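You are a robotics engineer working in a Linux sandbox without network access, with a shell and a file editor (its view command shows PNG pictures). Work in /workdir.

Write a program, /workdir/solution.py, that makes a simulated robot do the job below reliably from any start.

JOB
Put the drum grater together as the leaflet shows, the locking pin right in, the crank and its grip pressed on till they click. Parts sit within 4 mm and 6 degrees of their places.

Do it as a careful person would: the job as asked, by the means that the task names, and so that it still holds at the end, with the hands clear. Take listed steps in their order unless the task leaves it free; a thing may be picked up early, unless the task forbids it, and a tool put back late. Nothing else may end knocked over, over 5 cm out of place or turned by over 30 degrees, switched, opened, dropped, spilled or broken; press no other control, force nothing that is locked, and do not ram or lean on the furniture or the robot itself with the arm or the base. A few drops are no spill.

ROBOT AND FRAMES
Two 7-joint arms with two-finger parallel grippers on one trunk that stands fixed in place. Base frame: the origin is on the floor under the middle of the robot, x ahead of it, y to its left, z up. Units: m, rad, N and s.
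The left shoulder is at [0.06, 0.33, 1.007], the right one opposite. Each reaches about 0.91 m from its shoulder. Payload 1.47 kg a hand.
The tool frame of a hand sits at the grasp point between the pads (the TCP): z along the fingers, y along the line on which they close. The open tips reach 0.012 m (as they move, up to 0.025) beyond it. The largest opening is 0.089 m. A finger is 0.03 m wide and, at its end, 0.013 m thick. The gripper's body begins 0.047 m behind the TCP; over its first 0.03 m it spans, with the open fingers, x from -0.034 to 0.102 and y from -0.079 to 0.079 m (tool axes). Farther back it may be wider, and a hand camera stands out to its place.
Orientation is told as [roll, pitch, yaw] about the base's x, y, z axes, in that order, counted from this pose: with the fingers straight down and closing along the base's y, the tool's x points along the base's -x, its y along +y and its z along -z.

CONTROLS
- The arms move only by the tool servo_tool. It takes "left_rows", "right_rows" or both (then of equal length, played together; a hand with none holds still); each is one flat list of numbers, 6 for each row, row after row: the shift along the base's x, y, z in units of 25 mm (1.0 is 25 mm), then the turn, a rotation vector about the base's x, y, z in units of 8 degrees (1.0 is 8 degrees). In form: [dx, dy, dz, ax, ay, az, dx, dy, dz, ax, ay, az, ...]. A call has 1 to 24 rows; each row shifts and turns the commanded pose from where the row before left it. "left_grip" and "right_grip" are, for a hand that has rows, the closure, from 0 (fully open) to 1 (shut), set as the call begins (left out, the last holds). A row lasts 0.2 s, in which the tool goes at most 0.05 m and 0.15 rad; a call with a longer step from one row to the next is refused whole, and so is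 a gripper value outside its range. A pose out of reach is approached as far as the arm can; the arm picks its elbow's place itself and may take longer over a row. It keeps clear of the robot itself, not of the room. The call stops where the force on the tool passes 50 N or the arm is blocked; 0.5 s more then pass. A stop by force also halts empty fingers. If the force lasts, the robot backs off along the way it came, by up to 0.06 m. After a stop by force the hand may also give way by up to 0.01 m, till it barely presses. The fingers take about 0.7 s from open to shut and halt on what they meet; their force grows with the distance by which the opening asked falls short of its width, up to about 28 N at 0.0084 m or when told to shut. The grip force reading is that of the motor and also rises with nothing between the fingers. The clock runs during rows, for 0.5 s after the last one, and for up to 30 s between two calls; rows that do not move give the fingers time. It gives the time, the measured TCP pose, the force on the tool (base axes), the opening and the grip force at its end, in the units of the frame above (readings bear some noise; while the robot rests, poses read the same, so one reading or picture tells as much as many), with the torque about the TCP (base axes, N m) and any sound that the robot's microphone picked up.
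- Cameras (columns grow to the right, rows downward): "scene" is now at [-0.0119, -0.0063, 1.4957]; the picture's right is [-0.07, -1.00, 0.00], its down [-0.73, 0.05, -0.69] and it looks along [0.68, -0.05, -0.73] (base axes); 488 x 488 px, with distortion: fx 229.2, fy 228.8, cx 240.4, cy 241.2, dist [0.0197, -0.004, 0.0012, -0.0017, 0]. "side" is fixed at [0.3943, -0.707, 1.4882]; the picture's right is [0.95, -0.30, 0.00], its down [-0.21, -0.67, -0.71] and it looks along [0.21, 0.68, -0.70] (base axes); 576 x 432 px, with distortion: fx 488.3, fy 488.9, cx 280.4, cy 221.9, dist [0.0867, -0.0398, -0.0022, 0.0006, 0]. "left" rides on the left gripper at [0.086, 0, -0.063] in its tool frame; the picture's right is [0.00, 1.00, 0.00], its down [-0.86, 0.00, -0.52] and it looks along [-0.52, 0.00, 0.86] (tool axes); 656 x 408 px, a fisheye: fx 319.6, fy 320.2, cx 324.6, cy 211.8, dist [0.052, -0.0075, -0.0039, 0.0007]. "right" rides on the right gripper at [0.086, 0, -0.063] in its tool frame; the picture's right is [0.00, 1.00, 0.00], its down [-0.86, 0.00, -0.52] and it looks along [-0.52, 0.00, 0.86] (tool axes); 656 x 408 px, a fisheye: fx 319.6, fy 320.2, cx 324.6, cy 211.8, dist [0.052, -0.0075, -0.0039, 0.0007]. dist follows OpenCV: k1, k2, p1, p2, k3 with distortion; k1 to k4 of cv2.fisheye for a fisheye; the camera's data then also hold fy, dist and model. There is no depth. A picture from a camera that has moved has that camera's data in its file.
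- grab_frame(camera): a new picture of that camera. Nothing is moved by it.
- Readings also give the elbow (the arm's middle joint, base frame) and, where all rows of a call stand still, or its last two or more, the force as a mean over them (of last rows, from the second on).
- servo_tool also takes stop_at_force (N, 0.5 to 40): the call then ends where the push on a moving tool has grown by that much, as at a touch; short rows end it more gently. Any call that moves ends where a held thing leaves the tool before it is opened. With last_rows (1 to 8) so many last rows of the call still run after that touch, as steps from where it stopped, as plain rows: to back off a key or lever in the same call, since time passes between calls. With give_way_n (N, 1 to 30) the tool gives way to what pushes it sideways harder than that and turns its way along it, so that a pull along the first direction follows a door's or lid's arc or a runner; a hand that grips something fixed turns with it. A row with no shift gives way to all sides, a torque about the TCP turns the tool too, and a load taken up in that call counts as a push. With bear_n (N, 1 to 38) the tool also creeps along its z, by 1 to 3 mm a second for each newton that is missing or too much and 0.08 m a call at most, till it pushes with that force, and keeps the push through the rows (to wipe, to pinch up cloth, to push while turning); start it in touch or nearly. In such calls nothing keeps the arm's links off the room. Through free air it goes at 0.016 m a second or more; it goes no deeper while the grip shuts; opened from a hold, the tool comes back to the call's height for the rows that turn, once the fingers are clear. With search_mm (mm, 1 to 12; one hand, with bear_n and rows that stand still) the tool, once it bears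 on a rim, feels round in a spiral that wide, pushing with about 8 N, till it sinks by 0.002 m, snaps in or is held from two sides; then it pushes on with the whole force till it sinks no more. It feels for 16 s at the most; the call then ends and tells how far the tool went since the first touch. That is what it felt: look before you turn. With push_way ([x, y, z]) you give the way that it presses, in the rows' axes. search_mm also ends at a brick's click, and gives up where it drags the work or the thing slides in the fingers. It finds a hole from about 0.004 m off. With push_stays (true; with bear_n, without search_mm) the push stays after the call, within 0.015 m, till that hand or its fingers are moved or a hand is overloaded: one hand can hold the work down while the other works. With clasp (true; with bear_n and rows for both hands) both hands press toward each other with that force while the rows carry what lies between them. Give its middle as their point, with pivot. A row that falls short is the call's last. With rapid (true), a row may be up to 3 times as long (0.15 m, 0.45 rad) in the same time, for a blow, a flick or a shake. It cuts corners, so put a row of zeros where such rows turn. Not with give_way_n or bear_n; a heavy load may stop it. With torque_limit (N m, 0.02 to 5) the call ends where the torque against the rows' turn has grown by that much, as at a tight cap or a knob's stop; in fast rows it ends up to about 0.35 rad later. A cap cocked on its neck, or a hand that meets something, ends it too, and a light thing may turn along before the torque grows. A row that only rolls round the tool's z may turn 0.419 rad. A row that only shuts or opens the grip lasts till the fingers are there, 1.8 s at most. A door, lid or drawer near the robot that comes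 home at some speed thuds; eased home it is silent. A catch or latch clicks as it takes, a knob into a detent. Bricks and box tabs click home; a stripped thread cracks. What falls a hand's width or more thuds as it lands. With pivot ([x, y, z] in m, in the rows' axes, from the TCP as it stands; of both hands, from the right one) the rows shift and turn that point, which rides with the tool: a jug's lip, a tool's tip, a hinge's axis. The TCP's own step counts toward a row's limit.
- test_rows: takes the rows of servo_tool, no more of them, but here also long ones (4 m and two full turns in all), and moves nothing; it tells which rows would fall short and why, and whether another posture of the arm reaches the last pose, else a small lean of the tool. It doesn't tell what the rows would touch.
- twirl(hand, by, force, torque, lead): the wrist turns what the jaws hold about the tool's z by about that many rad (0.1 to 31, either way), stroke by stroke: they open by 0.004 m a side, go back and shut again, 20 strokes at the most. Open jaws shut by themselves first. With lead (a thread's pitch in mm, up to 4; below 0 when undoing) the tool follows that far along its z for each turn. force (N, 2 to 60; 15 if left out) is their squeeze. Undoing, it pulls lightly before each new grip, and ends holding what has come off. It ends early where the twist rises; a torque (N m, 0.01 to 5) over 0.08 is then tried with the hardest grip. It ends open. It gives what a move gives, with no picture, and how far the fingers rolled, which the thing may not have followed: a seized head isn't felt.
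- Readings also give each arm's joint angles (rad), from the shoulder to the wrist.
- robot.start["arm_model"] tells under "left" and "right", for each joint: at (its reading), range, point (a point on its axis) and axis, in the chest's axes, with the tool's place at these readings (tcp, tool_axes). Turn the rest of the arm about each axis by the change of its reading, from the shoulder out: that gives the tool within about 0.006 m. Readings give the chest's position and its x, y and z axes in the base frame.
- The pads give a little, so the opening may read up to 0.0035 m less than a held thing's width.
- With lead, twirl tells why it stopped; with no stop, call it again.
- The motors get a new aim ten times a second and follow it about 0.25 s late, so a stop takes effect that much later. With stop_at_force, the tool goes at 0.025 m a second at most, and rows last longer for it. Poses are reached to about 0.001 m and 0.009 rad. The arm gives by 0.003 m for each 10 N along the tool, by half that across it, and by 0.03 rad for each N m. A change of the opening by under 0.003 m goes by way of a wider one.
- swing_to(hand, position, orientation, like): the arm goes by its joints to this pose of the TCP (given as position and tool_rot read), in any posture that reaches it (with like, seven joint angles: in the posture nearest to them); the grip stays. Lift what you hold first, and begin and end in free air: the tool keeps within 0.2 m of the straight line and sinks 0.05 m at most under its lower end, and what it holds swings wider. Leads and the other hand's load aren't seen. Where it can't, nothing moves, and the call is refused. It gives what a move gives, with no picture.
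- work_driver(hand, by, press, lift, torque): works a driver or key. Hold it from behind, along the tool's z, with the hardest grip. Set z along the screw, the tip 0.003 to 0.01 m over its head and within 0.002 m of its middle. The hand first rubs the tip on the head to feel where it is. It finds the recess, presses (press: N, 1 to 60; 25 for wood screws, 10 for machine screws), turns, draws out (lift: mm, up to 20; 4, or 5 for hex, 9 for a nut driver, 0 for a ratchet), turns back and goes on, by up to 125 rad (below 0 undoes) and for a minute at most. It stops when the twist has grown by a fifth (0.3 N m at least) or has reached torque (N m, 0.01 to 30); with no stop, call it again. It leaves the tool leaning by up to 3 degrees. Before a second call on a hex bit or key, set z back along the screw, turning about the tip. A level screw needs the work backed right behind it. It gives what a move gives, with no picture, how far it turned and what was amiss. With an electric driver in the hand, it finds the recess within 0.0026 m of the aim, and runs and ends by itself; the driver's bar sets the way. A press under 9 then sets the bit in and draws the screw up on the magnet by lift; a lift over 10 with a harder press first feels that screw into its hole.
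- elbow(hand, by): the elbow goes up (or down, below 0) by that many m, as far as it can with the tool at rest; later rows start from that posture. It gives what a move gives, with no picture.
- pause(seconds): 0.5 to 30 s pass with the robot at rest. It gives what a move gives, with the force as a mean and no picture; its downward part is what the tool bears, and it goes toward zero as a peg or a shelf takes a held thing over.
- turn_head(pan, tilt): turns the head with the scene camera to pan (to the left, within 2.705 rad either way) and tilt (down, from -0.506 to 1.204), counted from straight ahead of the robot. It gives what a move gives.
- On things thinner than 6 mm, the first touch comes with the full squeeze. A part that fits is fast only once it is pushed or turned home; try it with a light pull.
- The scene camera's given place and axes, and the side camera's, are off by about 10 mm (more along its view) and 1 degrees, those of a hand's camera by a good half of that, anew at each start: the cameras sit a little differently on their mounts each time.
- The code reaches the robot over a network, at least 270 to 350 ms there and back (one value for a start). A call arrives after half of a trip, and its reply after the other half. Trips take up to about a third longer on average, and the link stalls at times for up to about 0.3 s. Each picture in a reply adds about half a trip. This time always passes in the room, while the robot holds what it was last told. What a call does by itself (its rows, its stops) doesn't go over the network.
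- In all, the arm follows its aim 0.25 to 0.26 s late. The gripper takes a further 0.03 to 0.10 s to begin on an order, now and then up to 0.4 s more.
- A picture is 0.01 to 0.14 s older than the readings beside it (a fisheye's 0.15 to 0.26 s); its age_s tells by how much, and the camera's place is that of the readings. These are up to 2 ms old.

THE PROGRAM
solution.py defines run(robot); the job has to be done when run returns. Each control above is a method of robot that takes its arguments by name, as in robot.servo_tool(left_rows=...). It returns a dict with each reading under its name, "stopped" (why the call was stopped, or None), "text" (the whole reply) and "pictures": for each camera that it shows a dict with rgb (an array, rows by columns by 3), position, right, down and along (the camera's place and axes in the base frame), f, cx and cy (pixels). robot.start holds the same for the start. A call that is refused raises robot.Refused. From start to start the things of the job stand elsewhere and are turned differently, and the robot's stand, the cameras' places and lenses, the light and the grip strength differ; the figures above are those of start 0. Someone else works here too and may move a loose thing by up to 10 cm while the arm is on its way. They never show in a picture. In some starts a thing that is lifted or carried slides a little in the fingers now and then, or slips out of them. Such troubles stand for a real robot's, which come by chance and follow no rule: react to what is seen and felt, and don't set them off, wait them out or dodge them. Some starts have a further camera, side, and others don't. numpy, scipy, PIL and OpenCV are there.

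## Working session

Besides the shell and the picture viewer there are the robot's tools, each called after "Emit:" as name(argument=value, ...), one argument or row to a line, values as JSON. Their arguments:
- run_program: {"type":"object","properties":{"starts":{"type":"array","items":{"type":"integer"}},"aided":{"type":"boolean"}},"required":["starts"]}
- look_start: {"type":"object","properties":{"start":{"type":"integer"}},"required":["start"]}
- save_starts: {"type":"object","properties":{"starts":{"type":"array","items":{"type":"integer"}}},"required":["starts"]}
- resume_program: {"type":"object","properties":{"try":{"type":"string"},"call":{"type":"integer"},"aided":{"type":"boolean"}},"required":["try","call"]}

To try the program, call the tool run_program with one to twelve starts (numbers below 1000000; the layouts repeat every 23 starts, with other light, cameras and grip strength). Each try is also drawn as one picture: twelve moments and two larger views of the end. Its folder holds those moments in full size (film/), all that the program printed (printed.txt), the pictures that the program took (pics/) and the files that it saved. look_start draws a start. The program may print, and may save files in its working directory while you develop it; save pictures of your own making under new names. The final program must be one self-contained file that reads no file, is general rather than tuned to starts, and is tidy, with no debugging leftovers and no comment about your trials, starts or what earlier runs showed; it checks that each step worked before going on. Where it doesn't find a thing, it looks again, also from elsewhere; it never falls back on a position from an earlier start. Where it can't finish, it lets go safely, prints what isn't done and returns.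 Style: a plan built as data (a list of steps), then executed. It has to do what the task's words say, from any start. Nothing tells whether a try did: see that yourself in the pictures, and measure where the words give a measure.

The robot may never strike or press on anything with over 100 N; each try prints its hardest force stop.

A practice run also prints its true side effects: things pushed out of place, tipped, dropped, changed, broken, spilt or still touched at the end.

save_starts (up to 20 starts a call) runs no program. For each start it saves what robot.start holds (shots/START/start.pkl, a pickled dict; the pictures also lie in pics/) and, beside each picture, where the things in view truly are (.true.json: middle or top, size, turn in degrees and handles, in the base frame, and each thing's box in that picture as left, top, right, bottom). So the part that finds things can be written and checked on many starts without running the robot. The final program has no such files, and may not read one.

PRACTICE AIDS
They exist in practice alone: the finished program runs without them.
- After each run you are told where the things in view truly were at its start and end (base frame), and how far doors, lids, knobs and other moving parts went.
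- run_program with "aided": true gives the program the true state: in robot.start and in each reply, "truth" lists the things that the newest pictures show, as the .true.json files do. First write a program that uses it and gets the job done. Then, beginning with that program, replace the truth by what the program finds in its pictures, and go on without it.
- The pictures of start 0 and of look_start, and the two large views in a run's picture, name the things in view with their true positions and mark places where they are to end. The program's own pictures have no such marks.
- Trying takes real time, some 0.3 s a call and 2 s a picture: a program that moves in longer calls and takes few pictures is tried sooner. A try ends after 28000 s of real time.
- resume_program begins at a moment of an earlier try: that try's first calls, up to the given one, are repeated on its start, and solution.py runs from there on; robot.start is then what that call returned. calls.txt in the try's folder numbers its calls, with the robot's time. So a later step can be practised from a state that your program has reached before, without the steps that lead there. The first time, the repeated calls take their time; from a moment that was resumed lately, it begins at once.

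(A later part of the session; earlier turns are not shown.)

```bash
cd /workdir; cat src/f_*.py src/g_*.py
```

```text
# ------------------------------------------------------------------- scene

TRAYS = ("left tray", "right tray")
BELIEVABLE = 0.42
PLAUSIBLE = 0.33
SLIDES = [at(x, 0, z) @ ry(pitch) for x, z, pitch in ((0, 0, 0), (6, 0, 0), (-6, 0, 0), (0, 6, 0), (0, -5, 0), (0, 12, 0),
                                                      (0, 0, 8), (0, 0, -8), (0, 0, 18), (0, 0, -18))]
SKEWS = [at(0, 0, z) @ rx(roll) @ ry(pitch) for z in (0, 6) for roll, pitch in (
    (0, 0), (8, 0), (-8, 0), (16, 0), (-16, 0), (24, 0), (-24, 0), (0, 30), (0, -30), (0, 45), (0, -45))]


def shape_of(name):
    return SHAPES[name.split()[-1]]


def nearest_views(views, point, count=5):
    showing = [view for view in views if view.shows(view.pixel(point[None]))[0]] or views
    return sorted(showing, key=lambda view: length(view.eye - point))[:count]


def merit(part, guess):
    return guess.score * (0.5 + 0.5 * min(1, tinted(part, guess.pose, guess.views) / 0.7))


class Scene:
    """Where everything is believed to be.

    poses: the things on the table; views: the pictures that showed them there; seats: the fitted parts,
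    in the foot's frame; marks: the first sightings, which the cameras are calibrated on.
    """

    def __init__(self, mounts):
        self.mounts = mounts
        self.poses = {}
        self.views = {}
        self.seats = {}
        self.marks = {}
        self.close_ups = Counter()
        self.footprints = []
        self.cradles = []

    def loose(self):
        return [name for name in PARTS if name in self.poses and name != "foot" and name not in self.seats]

    def pose(self, name):
        return self.poses["foot"] @ self.seats[name] if name in self.seats else self.poses[name]

    def clouds(self, skip=()):
        clouds = {name: apply(self.pose(name), shape_of(name).cloud)
                  for name in {*self.poses, *self.seats} if name not in skip}
        return {name: cloud[cloud[:, 2] > TABLE + 2 * TRAY_FLOOR] if name in TRAYS else cloud
                for name, cloud in clouds.items()}

    def beyond_rim(self, places):
        """The distance of places from the nearest tray's rim; below 0 on a tray."""
        distances = []
        for name in TRAYS:
            pose = self.poses[name]
            outside = np.abs((places - pose[:2, 3]) @ pose[:2, :2]) - [0.111, 0.151]
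            distances.append(np.linalg.norm(np.maximum(outside, 0), axis=-1) + np.minimum(outside.max(-1), 0))
        return np.min(distances, 0) - 0.017

    def floor(self, places):
        return TABLE + TRAY_FLOOR * (self.beyond_rim(places) < 0)

    def on_table(self, places):
        """How far places lie inside the hull of all that was seen standing on the table."""
        hull = cv2.convexHull(np.vstack(self.footprints).astype(np.float32))
        return np.array([cv2.pointPolygonTest(hull, (float(x), float(y)), True) for x, y in places])

    def covers(self, skip, held=()):
        """The triangles that may hide a part: the assembly's, and those of held (name, pose) pairs."""
        pairs = [(name, self.pose(name)) for name in ("foot", *self.seats) if name not in skip] + list(held)
        return np.vstack([apply(pose, SHAPES[name].triangles) for name, pose in pairs if not SHAPES[name].clear]
                         + [np.zeros((0, 3, 3))])

    def take_in(self, views):
        """Finds the trays, the leaflet and the foot, and calibrates the cameras on them."""
        atlas = Atlas(views, (0.3, -0.75), (1.15, 0.65), 5 * MM)
        level, ahead = np.zeros(atlas.size, bool), atlas.places()[..., 0]
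        trays = [pose for _, pose in atlas.match(SHAPES["tray"], UPRIGHT, 180, level, ahead < 0.95, 2)]
        behind = ahead - np.mean([pose[0, 3] for pose in trays]) - 0.24
        found = dict(zip(TRAYS, sorted(trays, key=lambda pose: -pose[1, 3])))
        found["foot"] = atlas.match(SHAPES["foot"], UPRIGHT, 360, level, behind < -0.03, 1)[0][1]
        guesses = {name: Guess(shape_of(name), pose, views) for name, pose in found.items()}
        fit(list(guesses.values()), (8, 8, 6, 4, 3, 2, 1.5), self.mounts)
        pose = atlas.match(SHAPES["leaflet"], rz(-20), 40, level, np.abs(behind) < 0.13, 1)[0][1]
        guesses["leaflet"] = Guess(SHAPES["leaflet"], pose, views)
        fit([guesses["leaflet"]], (8, 6, 4, 3, 2))
        for view in views:
            view.remask()
        for name, guess in guesses.items():
            if guess.score < BELIEVABLE:
                raise Setback(f"the {name} was not found")
        for name, guess in guesses.items():
            self.poses[name], self.views[name] = guess.pose, views

    def calibrate(self, views):
        """Refines the cameras and all poses together, and notes the table's known extent."""
        self.marks = {name: Guess(shape_of(name), pose, nearest_views(views, pose[:3, 3], 8))
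                      for name, pose in self.poses.items() if name != "leaflet"}
        fit(list(self.marks.values()), (2, 1.5, 1.1, 0.9), self.mounts)
        for name, guess in self.marks.items():
            self.poses[name] = guess.pose
            cloud = apply(guess.pose, guess.shape.cloud)
            self.footprints.append(cloud[cloud[:, 2] < TABLE + 0.015, :2])
        self.cradles = [self.poses[name][:2, 3] for name in ("drum", "grip") if name in self.poses]

    def recalibrate(self, name, view):
        """Adds one of a camera's first near views to the calibration, if its part has not moved yet."""
        mark = self.marks.get(name)
        if mark and self.close_ups[view.hand] < 3 and apart(mark.pose, self.poses[name])[0] < 3 * MM:
            self.close_ups[view.hand] += 1
            mark.views.append(view)
            fit(list(self.marks.values()), (3, 2, 1.3, 0.9), self.mounts)

    def atlas(self, views, around=None, reach=0.15):
        far = self.poses["leaflet"][0, 3] + 0.1
        low, high = ((0.33, -0.72), (far, 0.66)) if around is None else (around[:2] - reach, around[:2] + reach)
        return Atlas(views, low, high, 2.5 * MM)

    def candidates(self, name, atlas):
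        """Poses in which the part might lie, going by the atlas."""
        part, places = PARTS[name], atlas.places()
        local = apply(inv(self.poses["leaflet"]), np.dstack([places, np.zeros(atlas.size)]))
        allowed = (local[..., 0] < 0) | (np.abs(local[..., 1]) > 0.21)
        if name != "foot":
            local = apply(inv(self.poses["foot"]), np.dstack([places, np.zeros(atlas.size)]))
            allowed &= (np.abs(local[..., 0]) > 0.1) | (np.abs(local[..., 1]) > 0.065)
        if part.colour:
            height = np.mean(apply(part.rests[0][0], np.array(part.cores) * MM)[:, 2])
            painted = (atlas.painted(part.colour, TABLE + height) > 0.45).astype(np.uint8)
            allowed &= cv2.dilate(painted, np.ones((int(2 * part.shape.radius / atlas.cell),) * 2)) > 0
        raised = self.beyond_rim(places) < 0
        return [pose for rest, span in part.rests
                for score, pose in atlas.match(part.shape, rest, span, raised, allowed, 6) if score > 0]

    def best_fit(self, name, poses, views):
        """The best of these poses once fitted, with the part's double ruled in or out."""
        part = PARTS[name]
        guesses = [Guess(part.shape, pose, nearest_views(views, apply(pose, part.shape.middle))) for pose in poses]
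        for guess in guesses:
            fit([guess], (4, 2.5, 1.5, 1))
        best = max(guesses, key=lambda guess: merit(part, guess))
        if part.double is None:
            return best
        pair = [Guess(part.shape, best.pose @ turned, best.views) for turned in (np.eye(4), part.double)]
        if abs(pair[1].pose[2, 3] - best.pose[2, 3]) > MM or angle(pair[1].pose[2, :3], best.pose[2, :3]) > 5:
            return best
        fit(pair, (2, 1.3, 0.9, 0.9))
        return max(pair, key=lambda guess: guess.evidence + hollowness(part, guess.pose, guess.views))

    def find(self, name, atlas):
        """Searches the atlas for a loose part, and gives the merit of what it finds."""
        part = PARTS[name]
        poses = self.candidates(name, atlas) + ([self.poses.pop(name)] if name in self.poses else [])
        best = self.best_fit(name, poses, atlas.views) if poses else None
        if best is None or merit(part, best) < BELIEVABLE:
            return 0
        self.poses[name], self.views[name] = best.pose, atlas.views
        return merit(part, best)

    def in_place(self, name, view):
        """The part's fit to a view where it is believed to lie, and whether that bears the belief out."""
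        guess = Guess(SHAPES[name], self.poses[name], [view], slack=(1.5, 1.5, 0.01, 0.01, 0.01, 1.5))
        fit([guess], (5, 3, 2, 1.3, 1))
        return guess, merit(PARTS[name], guess) > PLAUSIBLE and apart(guess.pose, self.poses[name])[0] < 4 * MM

    def confirm(self, name, view):
        """Refines a part's pose from a near view, and tells whether it lies about where it was."""
        part, before = PARTS[name], self.poses[name]
        still, unmoved = self.in_place(name, view)
        if not unmoved or merit(part, still) < 0.6:
            others = self.candidates(name, self.atlas([view], before[:3, 3]))
            best = self.best_fit(name, [still.pose] + others, [view])
            if merit(part, best) < PLAUSIBLE:
                raise Setback(f"the {name} is not where it was")
            if not unmoved or merit(part, best) > merit(part, still) + 0.1:
                self.poses[name], self.views[name] = best.pose, [view]
                return False
        self.recalibrate(name, view)
        self.views[name] = self.views[name] + [view]
        self.poses[name] = self.best_fit(name, [before], self.views[name]).pose
        return apart(self.poses[name], before)[1] < 15

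    def fit_held(self, name, hold, view):
        """The part's pose in the tool frame, and the fit's merit; it may have slid between the pads."""
        part = PARTS[name]
        pads = np.array([0, 0, tip_depth(view.opening) - 0.012])

        def fitted(slides, slack):
            guesses = [Guess(part.shape, view.tool @ about(pads, slide) @ hold, [view], slack, view.tool[:3, :3],
                             pivot=apply(inv(hold), pads)) for slide in slides]
            fit(guesses, (6, 4, 3, 2, 1.3, 1))
            return max(guesses, key=lambda guess: guess.score)

        best = fitted(SLIDES[:1], (1.5, 0.5, 0.6, 0.7, 1.5, 1))
        for slides, slack in ((SLIDES, (2, 0.5, 2, 0.7, 2, 1)), (SKEWS, (3, 3, 3, 3, 3, 3))):
            if slides is SLIDES or best.score < 0.5:
                rival = fitted(slides, slack)
                best = rival if rival.score > best.score + 0.05 else best
        return inv(view.tool) @ best.pose, merit(part, best)

    def refit_foot(self, view):
        """Finds the foot again after it was slid to about where it is believed to be."""
        near = [self.poses["foot"] @ about([0.024, 0, 0], rz(yaw)) for yaw in (0, -6, 6)]
        guesses = [Guess(SHAPES["foot"], pose, [view]) for pose in near]
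        fit(guesses, (8, 6, 4, 3, 2, 1.3, 1))
        best = max(guesses, key=lambda guess: guess.score)
        if best.score < BELIEVABLE:
            raise Setback("the foot is not where it was slid to")
        self.poses["foot"], self.views["foot"] = best.pose, [view]

    def fit_assembly(self, views, held=(), skip=(), starts=None, slack=(2, 2, 0.01, 0.01, 0.01, 1)):
        """Refines the foot's pose from the foot and all that is on it, and tells whether they show."""
        members = {"foot": np.eye(4), **self.seats}
        shape = Shape(*[apply(seat, rings) for name, seat in members.items() for rings in SHAPES[name].lofts
                        if name not in skip and not SHAPES[name].clear], step=3.5 * MM)
        guesses = [Guess(shape, pose, views, slack, covers=self.covers(members, held))
                   for pose in starts or [self.poses["foot"]]]
        fit(guesses, (5, 3, 2, 1.3, 1))
        best = max(guesses, key=lambda guess: guess.score)
        if best.score > PLAUSIBLE:
            self.poses["foot"] = best.pose
        return best.score > PLAUSIBLE

    def find_assembly(self, atlas):
        """Searches the atlas for the foot with what is on it."""
        views = nearest_views(atlas.views, self.poses["foot"][:3, 3], 4)
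        starts = [self.poses["foot"], *self.candidates("foot", atlas)[:2]]
        if not self.fit_assembly(views, starts=starts, slack=Guess.slack):
            raise Setback("the foot was not found")
        self.views["foot"] = atlas.views

    def measure(self, name, starts, views, play, held=()):
        """The best fit of a part on the assembly, from these poses; play: its freedom in the foot's axes."""
        part, covers = PARTS[name], self.covers([name], held)
        play = play if part.hinge is None else (play[0], 0.5, 0.5, 8, 0.5, 0.5)
        guesses = [Guess(part.shape, pose, views, play, self.poses["foot"][:3, :3], covers, part.hinge)
                   for pose in starts]
        if len(guesses) > 4:
            fit(guesses, (6, 4))
            guesses = guesses[:1] + sorted(guesses[1:], key=lambda guess: -guess.score)[:3]
        fit(guesses, (4, 3, 2, 1.3, 1))
        return max(guesses, key=lambda guess: guess.score + 0.03 * (guess is guesses[0]))

    def seat(self, step):
        return self.pose(step.on) @ step.seat

    def way(self, step):
        return self.poses["foot"][:3, :3] @ step.way

    def sight_seat(self, step, view, held):
        """Where a view shows the step's seat to be, going by the part that it is on, which may lean."""
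        if not self.fit_assembly([view], held):
            raise Setback("the foot is not where it was")
        base = self.measure(step.on, [self.pose(step.on)], [view], (1.2, 1.2, 0.01, 0.2, 0.2, 1.5), held)
        return base.pose @ step.seat if base.score > BELIEVABLE else self.seat(step)

    def sight_part(self, step, views):
        """The pose that fits a part best in its seat or on the way in, how far off it is, and its merit."""
        name, part = step.part, PARTS[step.part]
        self.fit_assembly(views, [(name, self.seat(step))] * (part.hinge is None), [name])
        seat = self.seat(step)
        starts = [shifted(seat, -self.way(step) * back * MM) for back in range(0, int(step.mouth) + 1, 5)]
        if part.hinge is not None:
            starts = [start @ twin for start in starts[:3:2] for twin in part.twins]
        best = self.measure(name, starts, views, (*np.where(step.way, 2.5, 0.8), 1.5, 1.5, 1.5))
        return best.pose, length(best.centre - replace(best, pose=seat).centre), merit(part, best)

# --------------------------------------------------------------------- rig

FINGERS_DOWN = np.diag([-1.0, 1.0, -1.0])


class Rig:
    """The robot's controls in terms of poses.

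    aim: each hand's commanded pose; holds: the width that a hand has between its fingers;
    clicked: the parts that were heard to click.
    """

    def __init__(self, robot):
        self.robot, self.reading = robot, robot.start
        self.holds, self.pressed, self.clicked = {}, None, set()
        self.aim = {hand: self.pose(hand) for hand in HANDS}
        self.mounts = {hand: np.eye(4) for hand in HANDS}

    def pose(self, hand):
        turned = Rotation.from_euler("xyz", self.reading[hand + "_tool_rot"]).as_matrix()
        return frame(self.reading[hand + "_position"], turned @ FINGERS_DOWN)

    def opening(self, hand):
        return min(OPEN, max(0, self.reading[hand + "_grip_width"]))

    def twist(self, hand):
        return np.degrees(self.reading[hand + "_joint angles"][6])

    def force(self, hand):
        return np.array(self.reading[hand + "_ft_force"])

    def call(self, control, **arguments):
        """Runs a control, and tells whether it was stopped early."""
        try:
            self.reading = getattr(self.robot, control)(**arguments)
        except self.robot.Refused as refusal:
            raise Setback(f"{control} was refused: {refusal}") from None
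        if any(text.startswith("heard") and ("snap" in text or "click" in text)
               for text in self.reading["text"].splitlines()):
            self.clicked.add(self.pressed)
        return self.reading["stopped"]

    def listen_for(self, name):
        """From now on a click is taken to be this part's."""
        self.pressed = name
        self.clicked.discard(name)

    def rows(self, hand, poses):
        return [float(value) for before, after in zip([self.aim[hand], *poses], poses)
                for value in np.r_[(after - before)[:3, 3] / 0.025, rotvec(after @ inv(before)) / np.radians(8)]]

    def follow(self, paths, opening=None, **options):
        """Plays a path for each given hand together, and tells why they stopped, if they did."""
        count = max(len(poses) for poses in paths.values())
        paths = {hand: [*poses, *[poses[-1]] * (count - len(poses))] for hand, poses in paths.items()}
        if opening is not None:
            options.update({hand + "_grip": float(np.clip(1 - opening / OPEN, 0, 1)) for hand in paths})
        for first in range(0, count, 24):
            piece = {hand: poses[first:first + 24] for hand, poses in paths.items()}
            stopped = self.call("servo_tool", **{hand + "_rows": self.rows(hand, piece[hand]) for hand in piece},
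                                **options)
            yielding = stopped or "bear_n" in options or "give_way_n" in options
            for hand in HANDS if stopped else piece:
                self.aim[hand] = self.pose(hand) if yielding else piece[hand][-1]
            self.check_holds()
            if stopped:
                return stopped
        return None

    def check_holds(self):
        for hand, width in self.holds.items():
            if self.opening(hand) < width - GIVE or f"({hand} hand): the held thing left" in str(self.reading["stopped"]):
                del self.holds[hand]
                raise Setback(f"the part slipped in the {hand} hand")

    def go(self, hand, goal, step=0.02, **options):
        return self.follow({hand: line(self.aim[hand], goal, step)}, **options)

    def stay(self, hand, rows=1, **options):
        return self.follow({hand: [self.aim[hand]] * rows}, **options)

    def reaches(self, hand, poses):
        picked = np.unique(np.linspace(0, len(poses) - 1, 24).round().astype(int))
        try:
            reply = self.robot.test_rows(**{hand + "_rows": self.rows(hand, [poses[i] for i in picked])})
        except self.robot.Refused:
            return False
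        return "fall short" not in reply["text"]

    def raise_elbow(self, hand):
        """Lifts an elbow that has drifted aside, so that the arm stays above what stands beside the robot."""
        _, lean, swivel = self.reading[hand + "_joint angles"][:3]
        if abs(swivel) > 0.7 or abs(np.sin(lean) * np.sin(swivel)) > 0.12:
            self.call("elbow", hand=hand, by=0.3)

    def wound(self, hand):
        return abs(self.reading[hand + "_joint angles"][2]) > 1.6

    def unwind(self, hand, pose):
        """Takes the pose by the joints, in the arm's plain elbow-up posture, if there is a way."""
        angles = Rotation.from_matrix(pose[:3, :3] @ FINGERS_DOWN).as_euler("xyz")
        with suppress(Setback):
            self.call("swing_to", hand=hand, position=pose[:3, 3].tolist(), orientation=angles.tolist(),
                      like=[0, 0, 0, 1.87, 0, 1.27, float(np.radians(wrist(hand, pose)[1]))])
        self.aim[hand] = self.pose(hand)

    def look(self, *hands):
        """A view from each given hand, once the arms have settled."""
        self.call("pause", seconds=0.5)
        self.check_holds()
        views = []
        for hand in hands:
            self.aim[hand] = self.pose(hand)
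            views.append(self.view(hand, self.robot.grab_frame(camera=hand)))
        return views

    def view(self, hand, reply):
        return View(reply["pictures"][hand], hand, self.pose(hand), self.opening(hand), self.mounts)
```

```bash
cd /workdir; cat src/h_*.py; cat dev/wrap.py; cat dev/S dev/L
```

```text
# ----------------------------------------------------------------- planner

STANDOFF = 65
LIFT = 0.02


@dataclass
class Move:
    """A hand's way of taking a part to a target; entry leads from there back to where it lines up."""
    part: str
    hand: str
    grasp: Grasp
    target: np.ndarray
    entry: np.ndarray
    cost: float = 0
    blockers: set = frozenset()
    sweep: list = ()
    final: bool = False


def backed(poses, millimetres):
    return poses @ at(0, 0, -millimetres)


def hindrance(blockers):
    """The price of moving things out of the way first; it is higher for those that may roll."""
    return sum(15 if PARTS[name].twins is SPINS else 6 for name in blockers)


def worst_strain(hand, *poses):
    return np.max([strain(hand, each) for each in poses], 0)


class Planner:
    """Chooses hands, grasps, spots and routes that are in reach and clear of everything."""

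    def __init__(self, scene):
        self.scene = scene
        self.failures = Counter()

    def hits(self, sweep, clouds, close=()):
        """The things that a sweep comes too near; those named close may be passed narrowly."""
        def margin(name):
            return MM * (1.2 if name in close else 15 if name == "leaflet" else 3 if name in TRAYS else 6)
        return {name for name, cloud in clouds.items() if gap(sweep, cloud, margin(name)) < margin(name)}

    def scrapes(self, hand, pose, width):
        return lowest(arm_sweep(hand, [pose], width)) < self.scene.floor(pose[:2, 3]) + MM

    def pick_sweep(self, hand, pose, grasp):
        return (arm_sweep(hand, [backed(pose, back) for back in (STANDOFF, 40, 20, 0)], grasp.opening)
                + arm_sweep(hand, [shifted(pose, UP * LIFT)], grasp.width))

    def choose(self, name, pose, targets, prices, entry, hands=HANDS, fixed=(), accept=None, final=False):
        """The cheapest move of a part from a pose to one of the targets."""
        part, scene = PARTS[name], self.scene
        clouds, assembly = scene.clouds(skip=[name]), ["foot", *scene.seats]
        movable = set(scene.loose()) - {name, *fixed}
        grasps, picks, options = part.grasps, pose @ part.tools, []
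        for hand in hands:
            costs = part.costs + worst_strain(hand, picks, backed(picks, STANDOFF), shifted(picks, UP * LIFT))
            costs += [4 * self.failures[hand, id(grasp)] for grasp in grasps]
            costs[part.rough & final] = np.inf
            usable = np.argsort(costs)[:min(150, np.isfinite(costs).sum())]
            places = targets @ part.tools[usable, None]
            twists = np.abs(wrist(hand, places)[1] - wrist(hand, picks[usable, None])[1])
            total = (costs[usable, None] + prices + 0.003 * twists
                     + worst_strain(hand, places, shifted(places, entry), backed(places, 40)))
            options += [(total[g, t], hand, usable[g], t) for g in range(len(usable))
                        for t in np.argsort(total[g])[:40] if np.isfinite(total[g, t])]

        @cache
        def picking(hand, g):
            sweep = self.pick_sweep(hand, picks[g], grasps[g])
            if self.scrapes(hand, picks[g], grasps[g].width) or gap(sweep[:2], apply(pose, part.shape.cloud)) < MM:
                return {name}, []
            return self.hits(sweep, clouds, close=assembly), sweep

        acceptable = cache(lambda t: accept is None or accept(targets[t]))
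        best, tried = None, 0
        for cost, hand, g, t in sorted(options):
            if (best and cost >= best.cost) or tried > 250:
                break
            blockers, sweep = picking(hand, g)
            place = targets[t] @ grasps[g].pose
            if not blockers <= movable or (best and cost + hindrance(blockers) >= best.cost):
                continue
            tried += 1
            way_in = [shifted(place, entry * share) for share in (0, 0.2, 0.45, 0.7, 1)]
            way_in += [shifted(way_in[-1], UP * 0.04), backed(place, 20), backed(place, 45)]
            arm = arm_sweep(hand, way_in, grasps[g].width + MM)
            load = part_sweep(part.shape, np.array(way_in[:6]) @ inv(grasps[g].pose))
            blockers = (blockers | self.hits(arm, clouds, close=assembly)
                        | self.hits(load, {other: clouds[other] for other in scene.loose() if other != name}))
            if (blockers <= movable and (not best or cost + hindrance(blockers) < best.cost)
                    and not self.scrapes(hand, place, grasps[g].width) and acceptable(t)):
                best = Move(name, hand, grasps[g], targets[t], entry, cost + hindrance(blockers), blockers,
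                            sweep + arm + load, final)
        return best

    def to_seat(self, step, pose, twins=None):
        """The move that takes a part from this pose straight to its seat."""
        targets = self.scene.seat(step) @ np.array(twins or PARTS[step.part].twins)
        return self.choose(step.part, pose, targets, 0, -self.scene.way(step) * step.run * MM, step.hands, final=True)

    def spots(self, name, rest, keep_out):
        """Free poses on the table or a tray for a part, with a price for each."""
        scene = self.scene
        cloud = apply(rest, SHAPES[name].cloud)
        spread = np.hypot(cloud[:, 0], cloud[:, 1])
        base = spread[cloud[:, 2] < 0.012].max()
        places = np.mgrid[0.42:0.8:0.025, -0.55:0.56:0.025].reshape(2, -1).T
        taken = [points[:, :2] for points in scene.clouds(skip=[name, *TRAYS]).values()]
        room = cKDTree(np.vstack(taken + scene.cradles)).query(places)[0] - spread.max()
        prices = (2 * np.maximum(1 - room / 0.09, 0) ** 2 + 8 * np.maximum(places[:, 0] - 0.62, 0)
                  + 2 * np.linalg.norm(places - scene.poses[name][:2, 3], axis=1))
        free = (room > 0.02) & (np.abs(scene.beyond_rim(places)) > base + 0.008) & (scene.on_table(places) > base)
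        outline = np.vstack([apply(rz(yaw), cloud[::7]) for yaw in range(0, 360, 45)])
        found = []
        for i in sorted(np.flatnonzero(free), key=prices.__getitem__):
            spot = np.r_[places[i], scene.floor(places[i])]
            if len(found) < 30 and all(length(spot - other) > 0.03 for other, _ in found) \
                    and gap(keep_out, outline + spot) > 0.015:
                found.append((spot, prices[i]))
        return [(frame(spot) @ rz(yaw) @ rest, price) for spot, price in found for yaw in range(0, 360, 30)]

    def to_spot(self, name, rest, keep_out=(), **options):
        """The move that sets a part down somewhere free."""
        spots = self.spots(name, rest, keep_out)
        if not spots:
            return None
        targets, prices = (np.array(column) for column in zip(*spots))
        return self.choose(name, self.scene.poses[name], targets, prices, UP * 0.025, **options)

    def unblocking(self, move, keep_out=(), fixed=()):
        """The move itself if nothing is in its way, else one that clears the way for it."""
        if not move.blockers:
            return move
        name, keep_out, fixed = min(move.blockers), [*keep_out, *move.sweep], [*fixed, move.part]
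        aside = self.to_spot(name, PARTS[name].resting(self.scene.poses[name]), keep_out, fixed=fixed)
        if aside is None:
            raise Setback(f"the {name} is in the way of the {move.part} and can't be moved")
        return self.unblocking(aside, keep_out, fixed)

    def next_move(self, step):
        """The next move towards seating a part: to its seat, or to where it can be taken anew."""
        name = step.part

        def handy(target):
            onward = self.to_seat(step, target)
            return onward is not None and onward.cost < 5

        move = self.to_seat(step, self.scene.poses[name])
        if move is None or move.cost > 5 + 3 * bool(move.blockers):
            staged = self.to_spot(name, PARTS[name].rests[0][0], accept=handy)
            if staged and (move is None or staged.cost + 2 < move.cost):
                move = staged
        if move is None:
            raise Setback(f"no grasp takes the {name} to its place")
        return self.unblocking(move)

    def awkwardness(self, feet, steps):
        """How hard the assembly is for the arms with the foot at these poses."""
        total = np.zeros(len(feet))
        for step in steps:
            part = PARTS[step.part]
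            tools = (step.home @ np.array(part.twins)[:, None] @ part.tools[part.costs == 0]).reshape(-1, 4, 4)
            tools = tools[tools[:, 2, 2] < -0.85]
            lined_up = shifted(tools, np.multiply(step.way, -step.run * MM))
            for hand in step.hands:
                cost = worst_strain(hand, *(feet[:, None] @ each for each in (tools, lined_up, backed(tools, STANDOFF))))
                total += np.minimum(cost.min(1), 12 if len(step.hands) > 1 else 100) / len(step.hands)
        return total

    def work_spots(self, steps):
        """Poses for the foot between the trays, best first, each with its cost."""
        scene, now = self.scene, self.scene.poses["foot"]
        middle = np.mean([scene.poses[name][1, 3] for name in TRAYS])
        feet = [frame([x, middle + y, TABLE]) @ rz(yaw) for x in np.arange(0.48, 0.72, 0.02)
                for y in np.arange(-0.06, 0.061, 0.02) for yaw in (-110, -100, -90, -80, -70)]
        outline = SHAPES["foot"].lofts[0][0]
        feet = [pose for pose in feet if scene.on_table(apply(pose, outline[::3])[:, :2]).min() > -0.005
                and scene.beyond_rim(apply(pose, outline)[:, :2]).min() > 0.02]
        costs = self.awkwardness(np.array([now] + feet), steps)
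        costs[0] += np.inf if abs(heading(now) + 90) > 24 else 0
        costs[1:] += [1.5 + 3 * apart(now, pose)[0] + abs(heading(pose) + 90) / 30 for pose in feet]
        return sorted(zip(costs, [now] + feet), key=lambda spot: spot[0])

    def foot_move(self, steps):
        """The move that slides the foot to a work spot, and its path; None if it stands well."""
        scene, now = self.scene, self.scene.poses["foot"]
        spots = self.work_spots(steps)
        if spots[0][1] is now:
            return None, []
        clouds, movable = scene.clouds(skip=["foot"]), set(scene.loose())
        outline, best = SHAPES["foot"].lofts[0][0], (None, [])
        for grasps in (KEYS, PARTS["foot"].grasps):
            for cost, goal in spots[:25]:
                if grasps is not KEYS:
                    goal = frame(goal[:3, 3], now[:3, :3])
                for via in (goal, frame(goal[:3, 3], now[:3, :3]), frame(now[:3, 3], goal[:3, :3])):
                    path = np.array([now] + line(now, via, 0.008, 0.08) + line(via, goal, 0.008, 0.08))
                    rims = np.vstack([apply(pose, outline) for pose in path[2:]])[:, :2]
                    if scene.beyond_rim(rims).min() < min(0.008, scene.beyond_rim(apply(now, outline)[:, :2]).min()):
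                        continue
                    price = cost + 0.01 * len(path)
                    for hand, grasp in itertools.product(HANDS, grasps):
                        tools = path @ grasp.pose
                        total = price + grasp.cost + 4 * self.failures[hand, id(grasp)] + worst_strain(
                            hand, tools, backed(tools, STANDOFF)).max()
                        if (total >= (best[0].cost if best[0] else np.inf)
                                or np.abs(np.unwrap(wrist(hand, tools)[1], period=360)).max() > 160
                                or grasps is not KEYS and gap(self.pick_sweep(hand, tools[0], grasp)[:2],
                                                              apply(now, SHAPES["foot"].cloud)) < MM):
                            continue
                        sweep = arm_sweep(hand, tools[::3], grasp.opening) + part_sweep(SHAPES["foot"], path[2::2])
                        blockers = self.hits(sweep, clouds) - set(TRAYS)
                        total += hindrance(blockers) if blockers <= movable else np.inf
                        if total < (best[0].cost if best[0] else np.inf):
                            best = Move("foot", hand, grasp, goal, UP, total, blockers, sweep, True), path
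            if best[0]:
                return best
        raise Setback("the foot can't be brought within reach")

    def routes(self, hand, start, twist, goal, opening, load=None):
        """Paths over the things on the table, the one that suits the wrist first."""
        name, hold = load or (None, None)
        clouds = self.scene.clouds(skip=[name]).values()

        def clearance(poses):
            sweep = arm_sweep(hand, poses, opening) + (part_sweep(SHAPES[name], poses @ hold) if load else [])
            return min([gap(sweep, cloud) for cloud in clouds] + [lowest(sweep) - TABLE])

        def route(long_way):
            tries = []
            for height in np.arange(start[2, 3] if load else max(start[2, 3], goal[2, 3], TABLE + 0.16), 1.25, 0.025):
                up, over = (shifted(pose, UP * max(height - pose[2, 3], 0)) for pose in (start, goal))
                legs = [pulled_in(hand, leg) for leg in (
                    line(start, up, 0.025), line(up, over, 0.04, 0.135, long_way), line(over, goal, 0.02))]
                room = min(clearance(legs[1]) - 0.02, clearance(np.concatenate([legs[0], legs[2]])) - 0.004)
                tries.append((room - 0.01 * height, np.concatenate(legs)))
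                if room > 0 or height > max(start[2, 3], goal[2, 3]) + 0.2:
                    break
            poses = max(tries, key=lambda tried: tried[0])[1]
            return [pose for before, after in zip([start, *poses], poses) for pose in line(before, after, 0.048, 0.145)]

        short = route(False)
        twists = np.unwrap([twist, *wrist(hand, np.array(short))[1]], period=360)
        if abs(twists[-1]) < 184:
            yield short
        if abs(twists[-1]) > 165:
            yield route(True)
        if abs(twists[-1]) >= 184:
            yield short




# ---- DEV WRAPPER (not part of the final program)
import pickle as _pk, os as _os, time as _tm, traceback as _tb, copy as _cp
np.set_printoptions(precision=1, suppress=True, linewidth=200)
_LOG = open('log.txt', 'w'); _ARMS = open('arms.txt', 'w'); _D = dict(n=0, t=0, truth={}, depth=0, job=None, views=0, tag='')
def _log(*a): print(f"{_D['n']:3d} {_D['t']:5.0f}s", '  ' * _D['depth'] + ' '.join(map(str, a)), file=_LOG, flush=True)
class _Robot:
    def __init__(s, r): s.r = r; s.Refused = r.Refused; s.start = r.start; s.note(r.start)
    def note(s, rep):
        for t in rep.get('truth') or []: _D['truth'][t['name']] = dict(t, n=_D['n'])
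        _D['t'] = rep.get('time', _D['t'])
    def __getattr__(s, k):
        def f(**a):
            try: rep = getattr(s.r, k)(**a)
            except s.r.Refused as e: _D['n'] += 1; _log('REFUSED', k, e); raise
            _D['n'] += 1; s.note(rep)
            if 'left_elbow' in rep: print(_D['n'], k[:5], *[np.round(v, 2) for h in HANDS for v in rep[h + '_joint angles'] + rep[h + '_elbow']], file=_ARMS, flush=True)
            if k == 'test_rows':
                if 'fall short' in rep['text']: _log('. test', rep['text'][:200].replace('\n', ' '))
            elif k not in ('grab_frame', 'pause'):
                hs = [h for h in HANDS if h + '_rows' in a or a.get('hand') == h or (_D['job'] and h in _D['job'].loads)]
                o = {x: (np.round(v, 2).tolist()) for x, v in a.items() if not x.endswith('_rows') and x != 'hand' and k == 'servo_tool'}
                extra = [l for l in rep['text'].splitlines() if l.startswith('heard') or 'since the first' in l or 'felt' in l]
                _log('.', k[:5], *[f"{h[0]}x{len(a.get(h + '_rows', [])) // 6} p{np.array(rep[h + '_position']) * 1e3} F{np.array(rep[h + '_ft_force'])} w{rep[h + '_grip_width'] * 1e3:.1f}" for h in hs], *[f"T{np.array(rep[h + '_ft_torque']) * 100}" for h in hs if 'crank' in _D['tag'] or 'grip' in _D['tag']], o or '', (rep["stopped"] or "").replace("the force on the tool changed by as much as was asked", "F").split("; the commanded")[0][:150], *extra)
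            return rep
        return f
def _true(name):
    for k, t in _D['truth'].items():
        if k.split()[-1] == name: return t
def _err(name, pose):
    t = _true(name)
    if t is None or name not in PARTS: return ''
    c = apply(pose, SHAPES[name].middle)
    yaw = heading(pose) - t['yaw']
    return f"err{(c - t['centre']) * 1e3} yaw{(yaw + 45) % 90 - 45:.1f} tilt{t['tilt']} (truth of {t['n']})"
def _show(a):
    if isinstance(a, Move) and a.grasp:
        job = _D['job']; P = job.scene.poses.get(a.part, a.target) @ a.grasp.pose; Q = a.target @ a.grasp.pose
        f = lambda T: f'{np.degrees(np.arccos(-T[2,2])):.0f}/{wrist(a.hand,T)[1]:.0f}/{length(wrist(a.hand,T)[0]-SHOULDER[a.hand])*1e3:.0f}'
        return f"<{a.part}{'' if a.final else '*'} {a.hand[0]} c{a.cost:.1f} {f(P)}>{f(Q)} to{a.target[:3,3]*1e3} {heading(a.target):.0f}" + (' ROUGH>' if a.grasp.rough else '>')
    if isinstance(a, Step): return a.part
    if isinstance(a, (str, bool, np.bool_, int)): return str(a)
    if isinstance(a, float): return f'{a:.2f}'
    if isinstance(a, Guess): return f'score{a.score:.2f} seen{a.seen:.0f}'
    return ''
def _trace(cls, name, after=None):
    f = getattr(cls, name, None)
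    if f is None: return
    def g(self, *a, **k):
        if not after: _log(name, *map(_show, a))
        _D['depth'] += 1; old = _D['tag']; t0 = _tm.process_time()
        if cls is Job: _D['tag'] = name + ' ' + ' '.join(x.part if hasattr(x, 'part') else x for x in a if isinstance(x, (str, Move, Step)))
        try: r = f(self, *a, **k)
        except Setback as e:
            if not getattr(e, 'told', 0): e.told = 1; _log('SETBACK', e)
            raise
        finally: _D['depth'] -= 1; _D['tag'] = old
        if after: _log(name, *map(_show, a), '->', after(self, r, *a), f'[{_tm.process_time() - t0:.0f}s]')
        return r
    setattr(cls, name, g)
for _n in 'unwind slide insert check survey approach reach_down take take_fitted line_up carry release set_down key_in home_in brace hang_crank side_views let_go review search recover'.split(): _trace(Job, _n)
_trace(Job, 'inspect', lambda s, r, *a: f'{r}')
_trace(Scene, 'confirm', lambda s, r, n, *a: f'{r} ' + _err(n, s.poses[n]))
_trace(Scene, 'in_place', lambda s, r, n, *a: f'{r[1]} ' + _show(r[0]) + ' ' + _err(n, r[0].pose))
_trace(Scene, 'find', lambda s, r, n, *a: f'{r:.2f} ' + (_err(n, s.poses[n]) if r else ''))
def _rel(s, st, pose):
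    t, f = _true(st.part), _true('foot'); foot = s.poses['foot']; mid = SHAPES[st.part].middle
    out = f"est{(apply(inv(foot) @ pose, mid) - apply(st.home, mid)) * 1e3}"
    if t and f:
        F = frame([*f['centre'][:2], TABLE]) @ rz(f['yaw']); out += f" true{(apply(inv(F), np.array(t['centre'])) - apply(st.home, mid)) * 1e3} tilt{t['tilt']}"
    return out
_trace(Scene, 'sight_part', lambda s, r, st, *a: f'off{r[1]*1e3:.1f} merit{r[2]:.2f} ' + _rel(s, st, r[0]))
_trace(Scene, 'sight_seat', lambda s, r, st, *a: f"d{(inv(s.poses['foot']) @ r - inv(s.poses['foot']) @ s.seat(st))[:3,3]*1e3} foot " + _err('foot', s.poses['foot']))
_trace(Scene, 'refit_foot', lambda s, r, *a: f"{s.poses['foot'][:2,3]*1e3} {heading(s.poses['foot']):.1f} " + _err('foot', s.poses['foot']))
_trace(Scene, 'fit_held', lambda s, r, n, h, v, *a: f'score{r[1]:.2f} d{(apply(r[0], SHAPES[n].middle) - apply(h, SHAPES[n].middle))*1e3} r{np.degrees(rotvec(r[0] @ inv(h)))} ' + _err(n, v.tool @ r[0]))
_trace(Planner, 'next_move', lambda s, r, *a: _show(r))
_trace(Planner, 'foot_move', lambda s, r, *a: _show(r[0]))
_view_init = View.__init__
def _vi(s, picture, hand, tool_pose, opening, mounts):
    _view_init(s, picture, hand, tool_pose, opening, mounts); s.raw = (dict(picture), hand, tool_pose, opening, mounts)
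View.__init__ = _vi
View.__reduce__ = lambda s: (_mkview, s.raw)
def _mkview(*a): return View(*a)
_rig_view = Rig.view
def _rv(s, hand, reply):
    v = _rig_view(s, hand, reply); job = _D['job']
    with open('views.pkl', 'ab') as f:
        _pk.dump(dict(pic=v.raw[0], hand=hand, tool=v.tool, w=v.opening, mounts=_cp.deepcopy(s.mounts), n=_D['n'], tag=_D['tag'], truth=reply.get('truth'),
                      poses=dict(job.scene.poses) if job else {}, seats=dict(job.scene.seats) if job else {}, loads=dict(job.loads) if job else {}), f)
    v.index = _D['views']; _log(f"view#{_D['views']} {hand}"); _D['views'] += 1
    return v
Rig.view = _rv
def _saving(name):
    f = getattr(Job, name)
    def g(s, step):
        _D['job'] = s; raw = lambda vs: [v.raw[:4] for v in vs]; sc = s.scene
        _pk.dump(dict(step=step.part, kind=name, poses=sc.poses, seats=sc.seats, footprints=sc.footprints, cradles=sc.cradles, mounts=s.rig.mounts, aim=s.rig.aim, loads=s.loads, holds=s.rig.holds, passed=s.passed, started=s.started,
                      clicked=s.rig.clicked, setbacks=s.setbacks, close_ups=sc.close_ups, marks={n: (g.pose, raw(g.views)) for n, g in sc.marks.items()},
                      views={n: raw(vs) for n, vs in sc.views.items()}, reading={k: v for k, v in s.rig.reading.items() if k != 'pictures'}), open(f"state_{_D['n']}_{name[0]}{step.part[:6].strip()}.pkl", 'wb'))
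        return f(s, step)
    setattr(Job, name, g)
for _n in ('insert', 'review', 'check', 'slide'): _saving(_n)
_run = run
def run(robot):
    if _RESUME:
        st = _pk.load(open(_RESUME, 'rb')); init = Job.__init__
        def _init(s, r):
            v = Rig.view; Rig.view = lambda *a: None
            r.start = dict(st['reading'], **r.start); init(s, r); Rig.view = v; s.first_views = []; sc = s.scene
            s.rig.mounts.update(st['mounts']); s.rig.aim, s.rig.clicked = st['aim'], st['clicked']; made = {}
            for k in 'poses seats footprints cradles close_ups'.split(): setattr(sc, k, st[k])
            s.rig.holds = st['holds']
            for k in 'loads passed started setbacks'.split(): setattr(s, k, st[k])
            cook = lambda vs: [made.get(id(v[0])) or made.setdefault(id(v[0]), View(*v, s.rig.mounts)) for v in vs]
            sc.views = {n: cook(vs) for n, vs in st['views'].items()}; sc.marks = {n: Guess(shape_of(n), p, cook(vs)) for n, (p, vs) in st['marks'].items()}
            if st['kind'] != 'review':
                def once(step): del s.review
                s.review = once
        Job.__init__ = _init; _D['n'] = int(_RESUME.split('_')[-2])
    try: _run(_Robot(robot))
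    except Exception: _log(_tb.format_exc()); print(_tb.format_exc()[-600:])
    import resource; _log('END', resource.getrusage(0).ru_maxrss // 1024, 'MB', int(_tm.process_time()), 's cpu')
#!/bin/bash
# S RUNPREFIX : summary of a batch
for d in /workdir/runs/$1*; do echo "== $(basename $d) $(tail -1 $d/log.txt | cut -c1-12) | $(grep -v '^$' $d/printed.txt | tr '\n' ';' | cut -c1-400)"; grep -h "heard: [tp]\|left the tool\|REFUSED\|Error\|blocked" $d/log.txt | sed -e 's/  */ /g' | cut -c1-170 | head -5; done
#!/bin/bash
sed -e 's/the force on the tool changed.*//' -e 's/(truth of [0-9]*)//' -e 's/ \[[0-9]*s\]$//' -e 's/<.*>//' -e "s/{'[a-z]*_grip[^}]*}//" -e "s/{'stop_at_force': \([0-9.]*\)}/sf\1/" -e 's/  */ /g' /workdir/runs/$1/log.txt | grep -v "view#" | cut -c1-200
```

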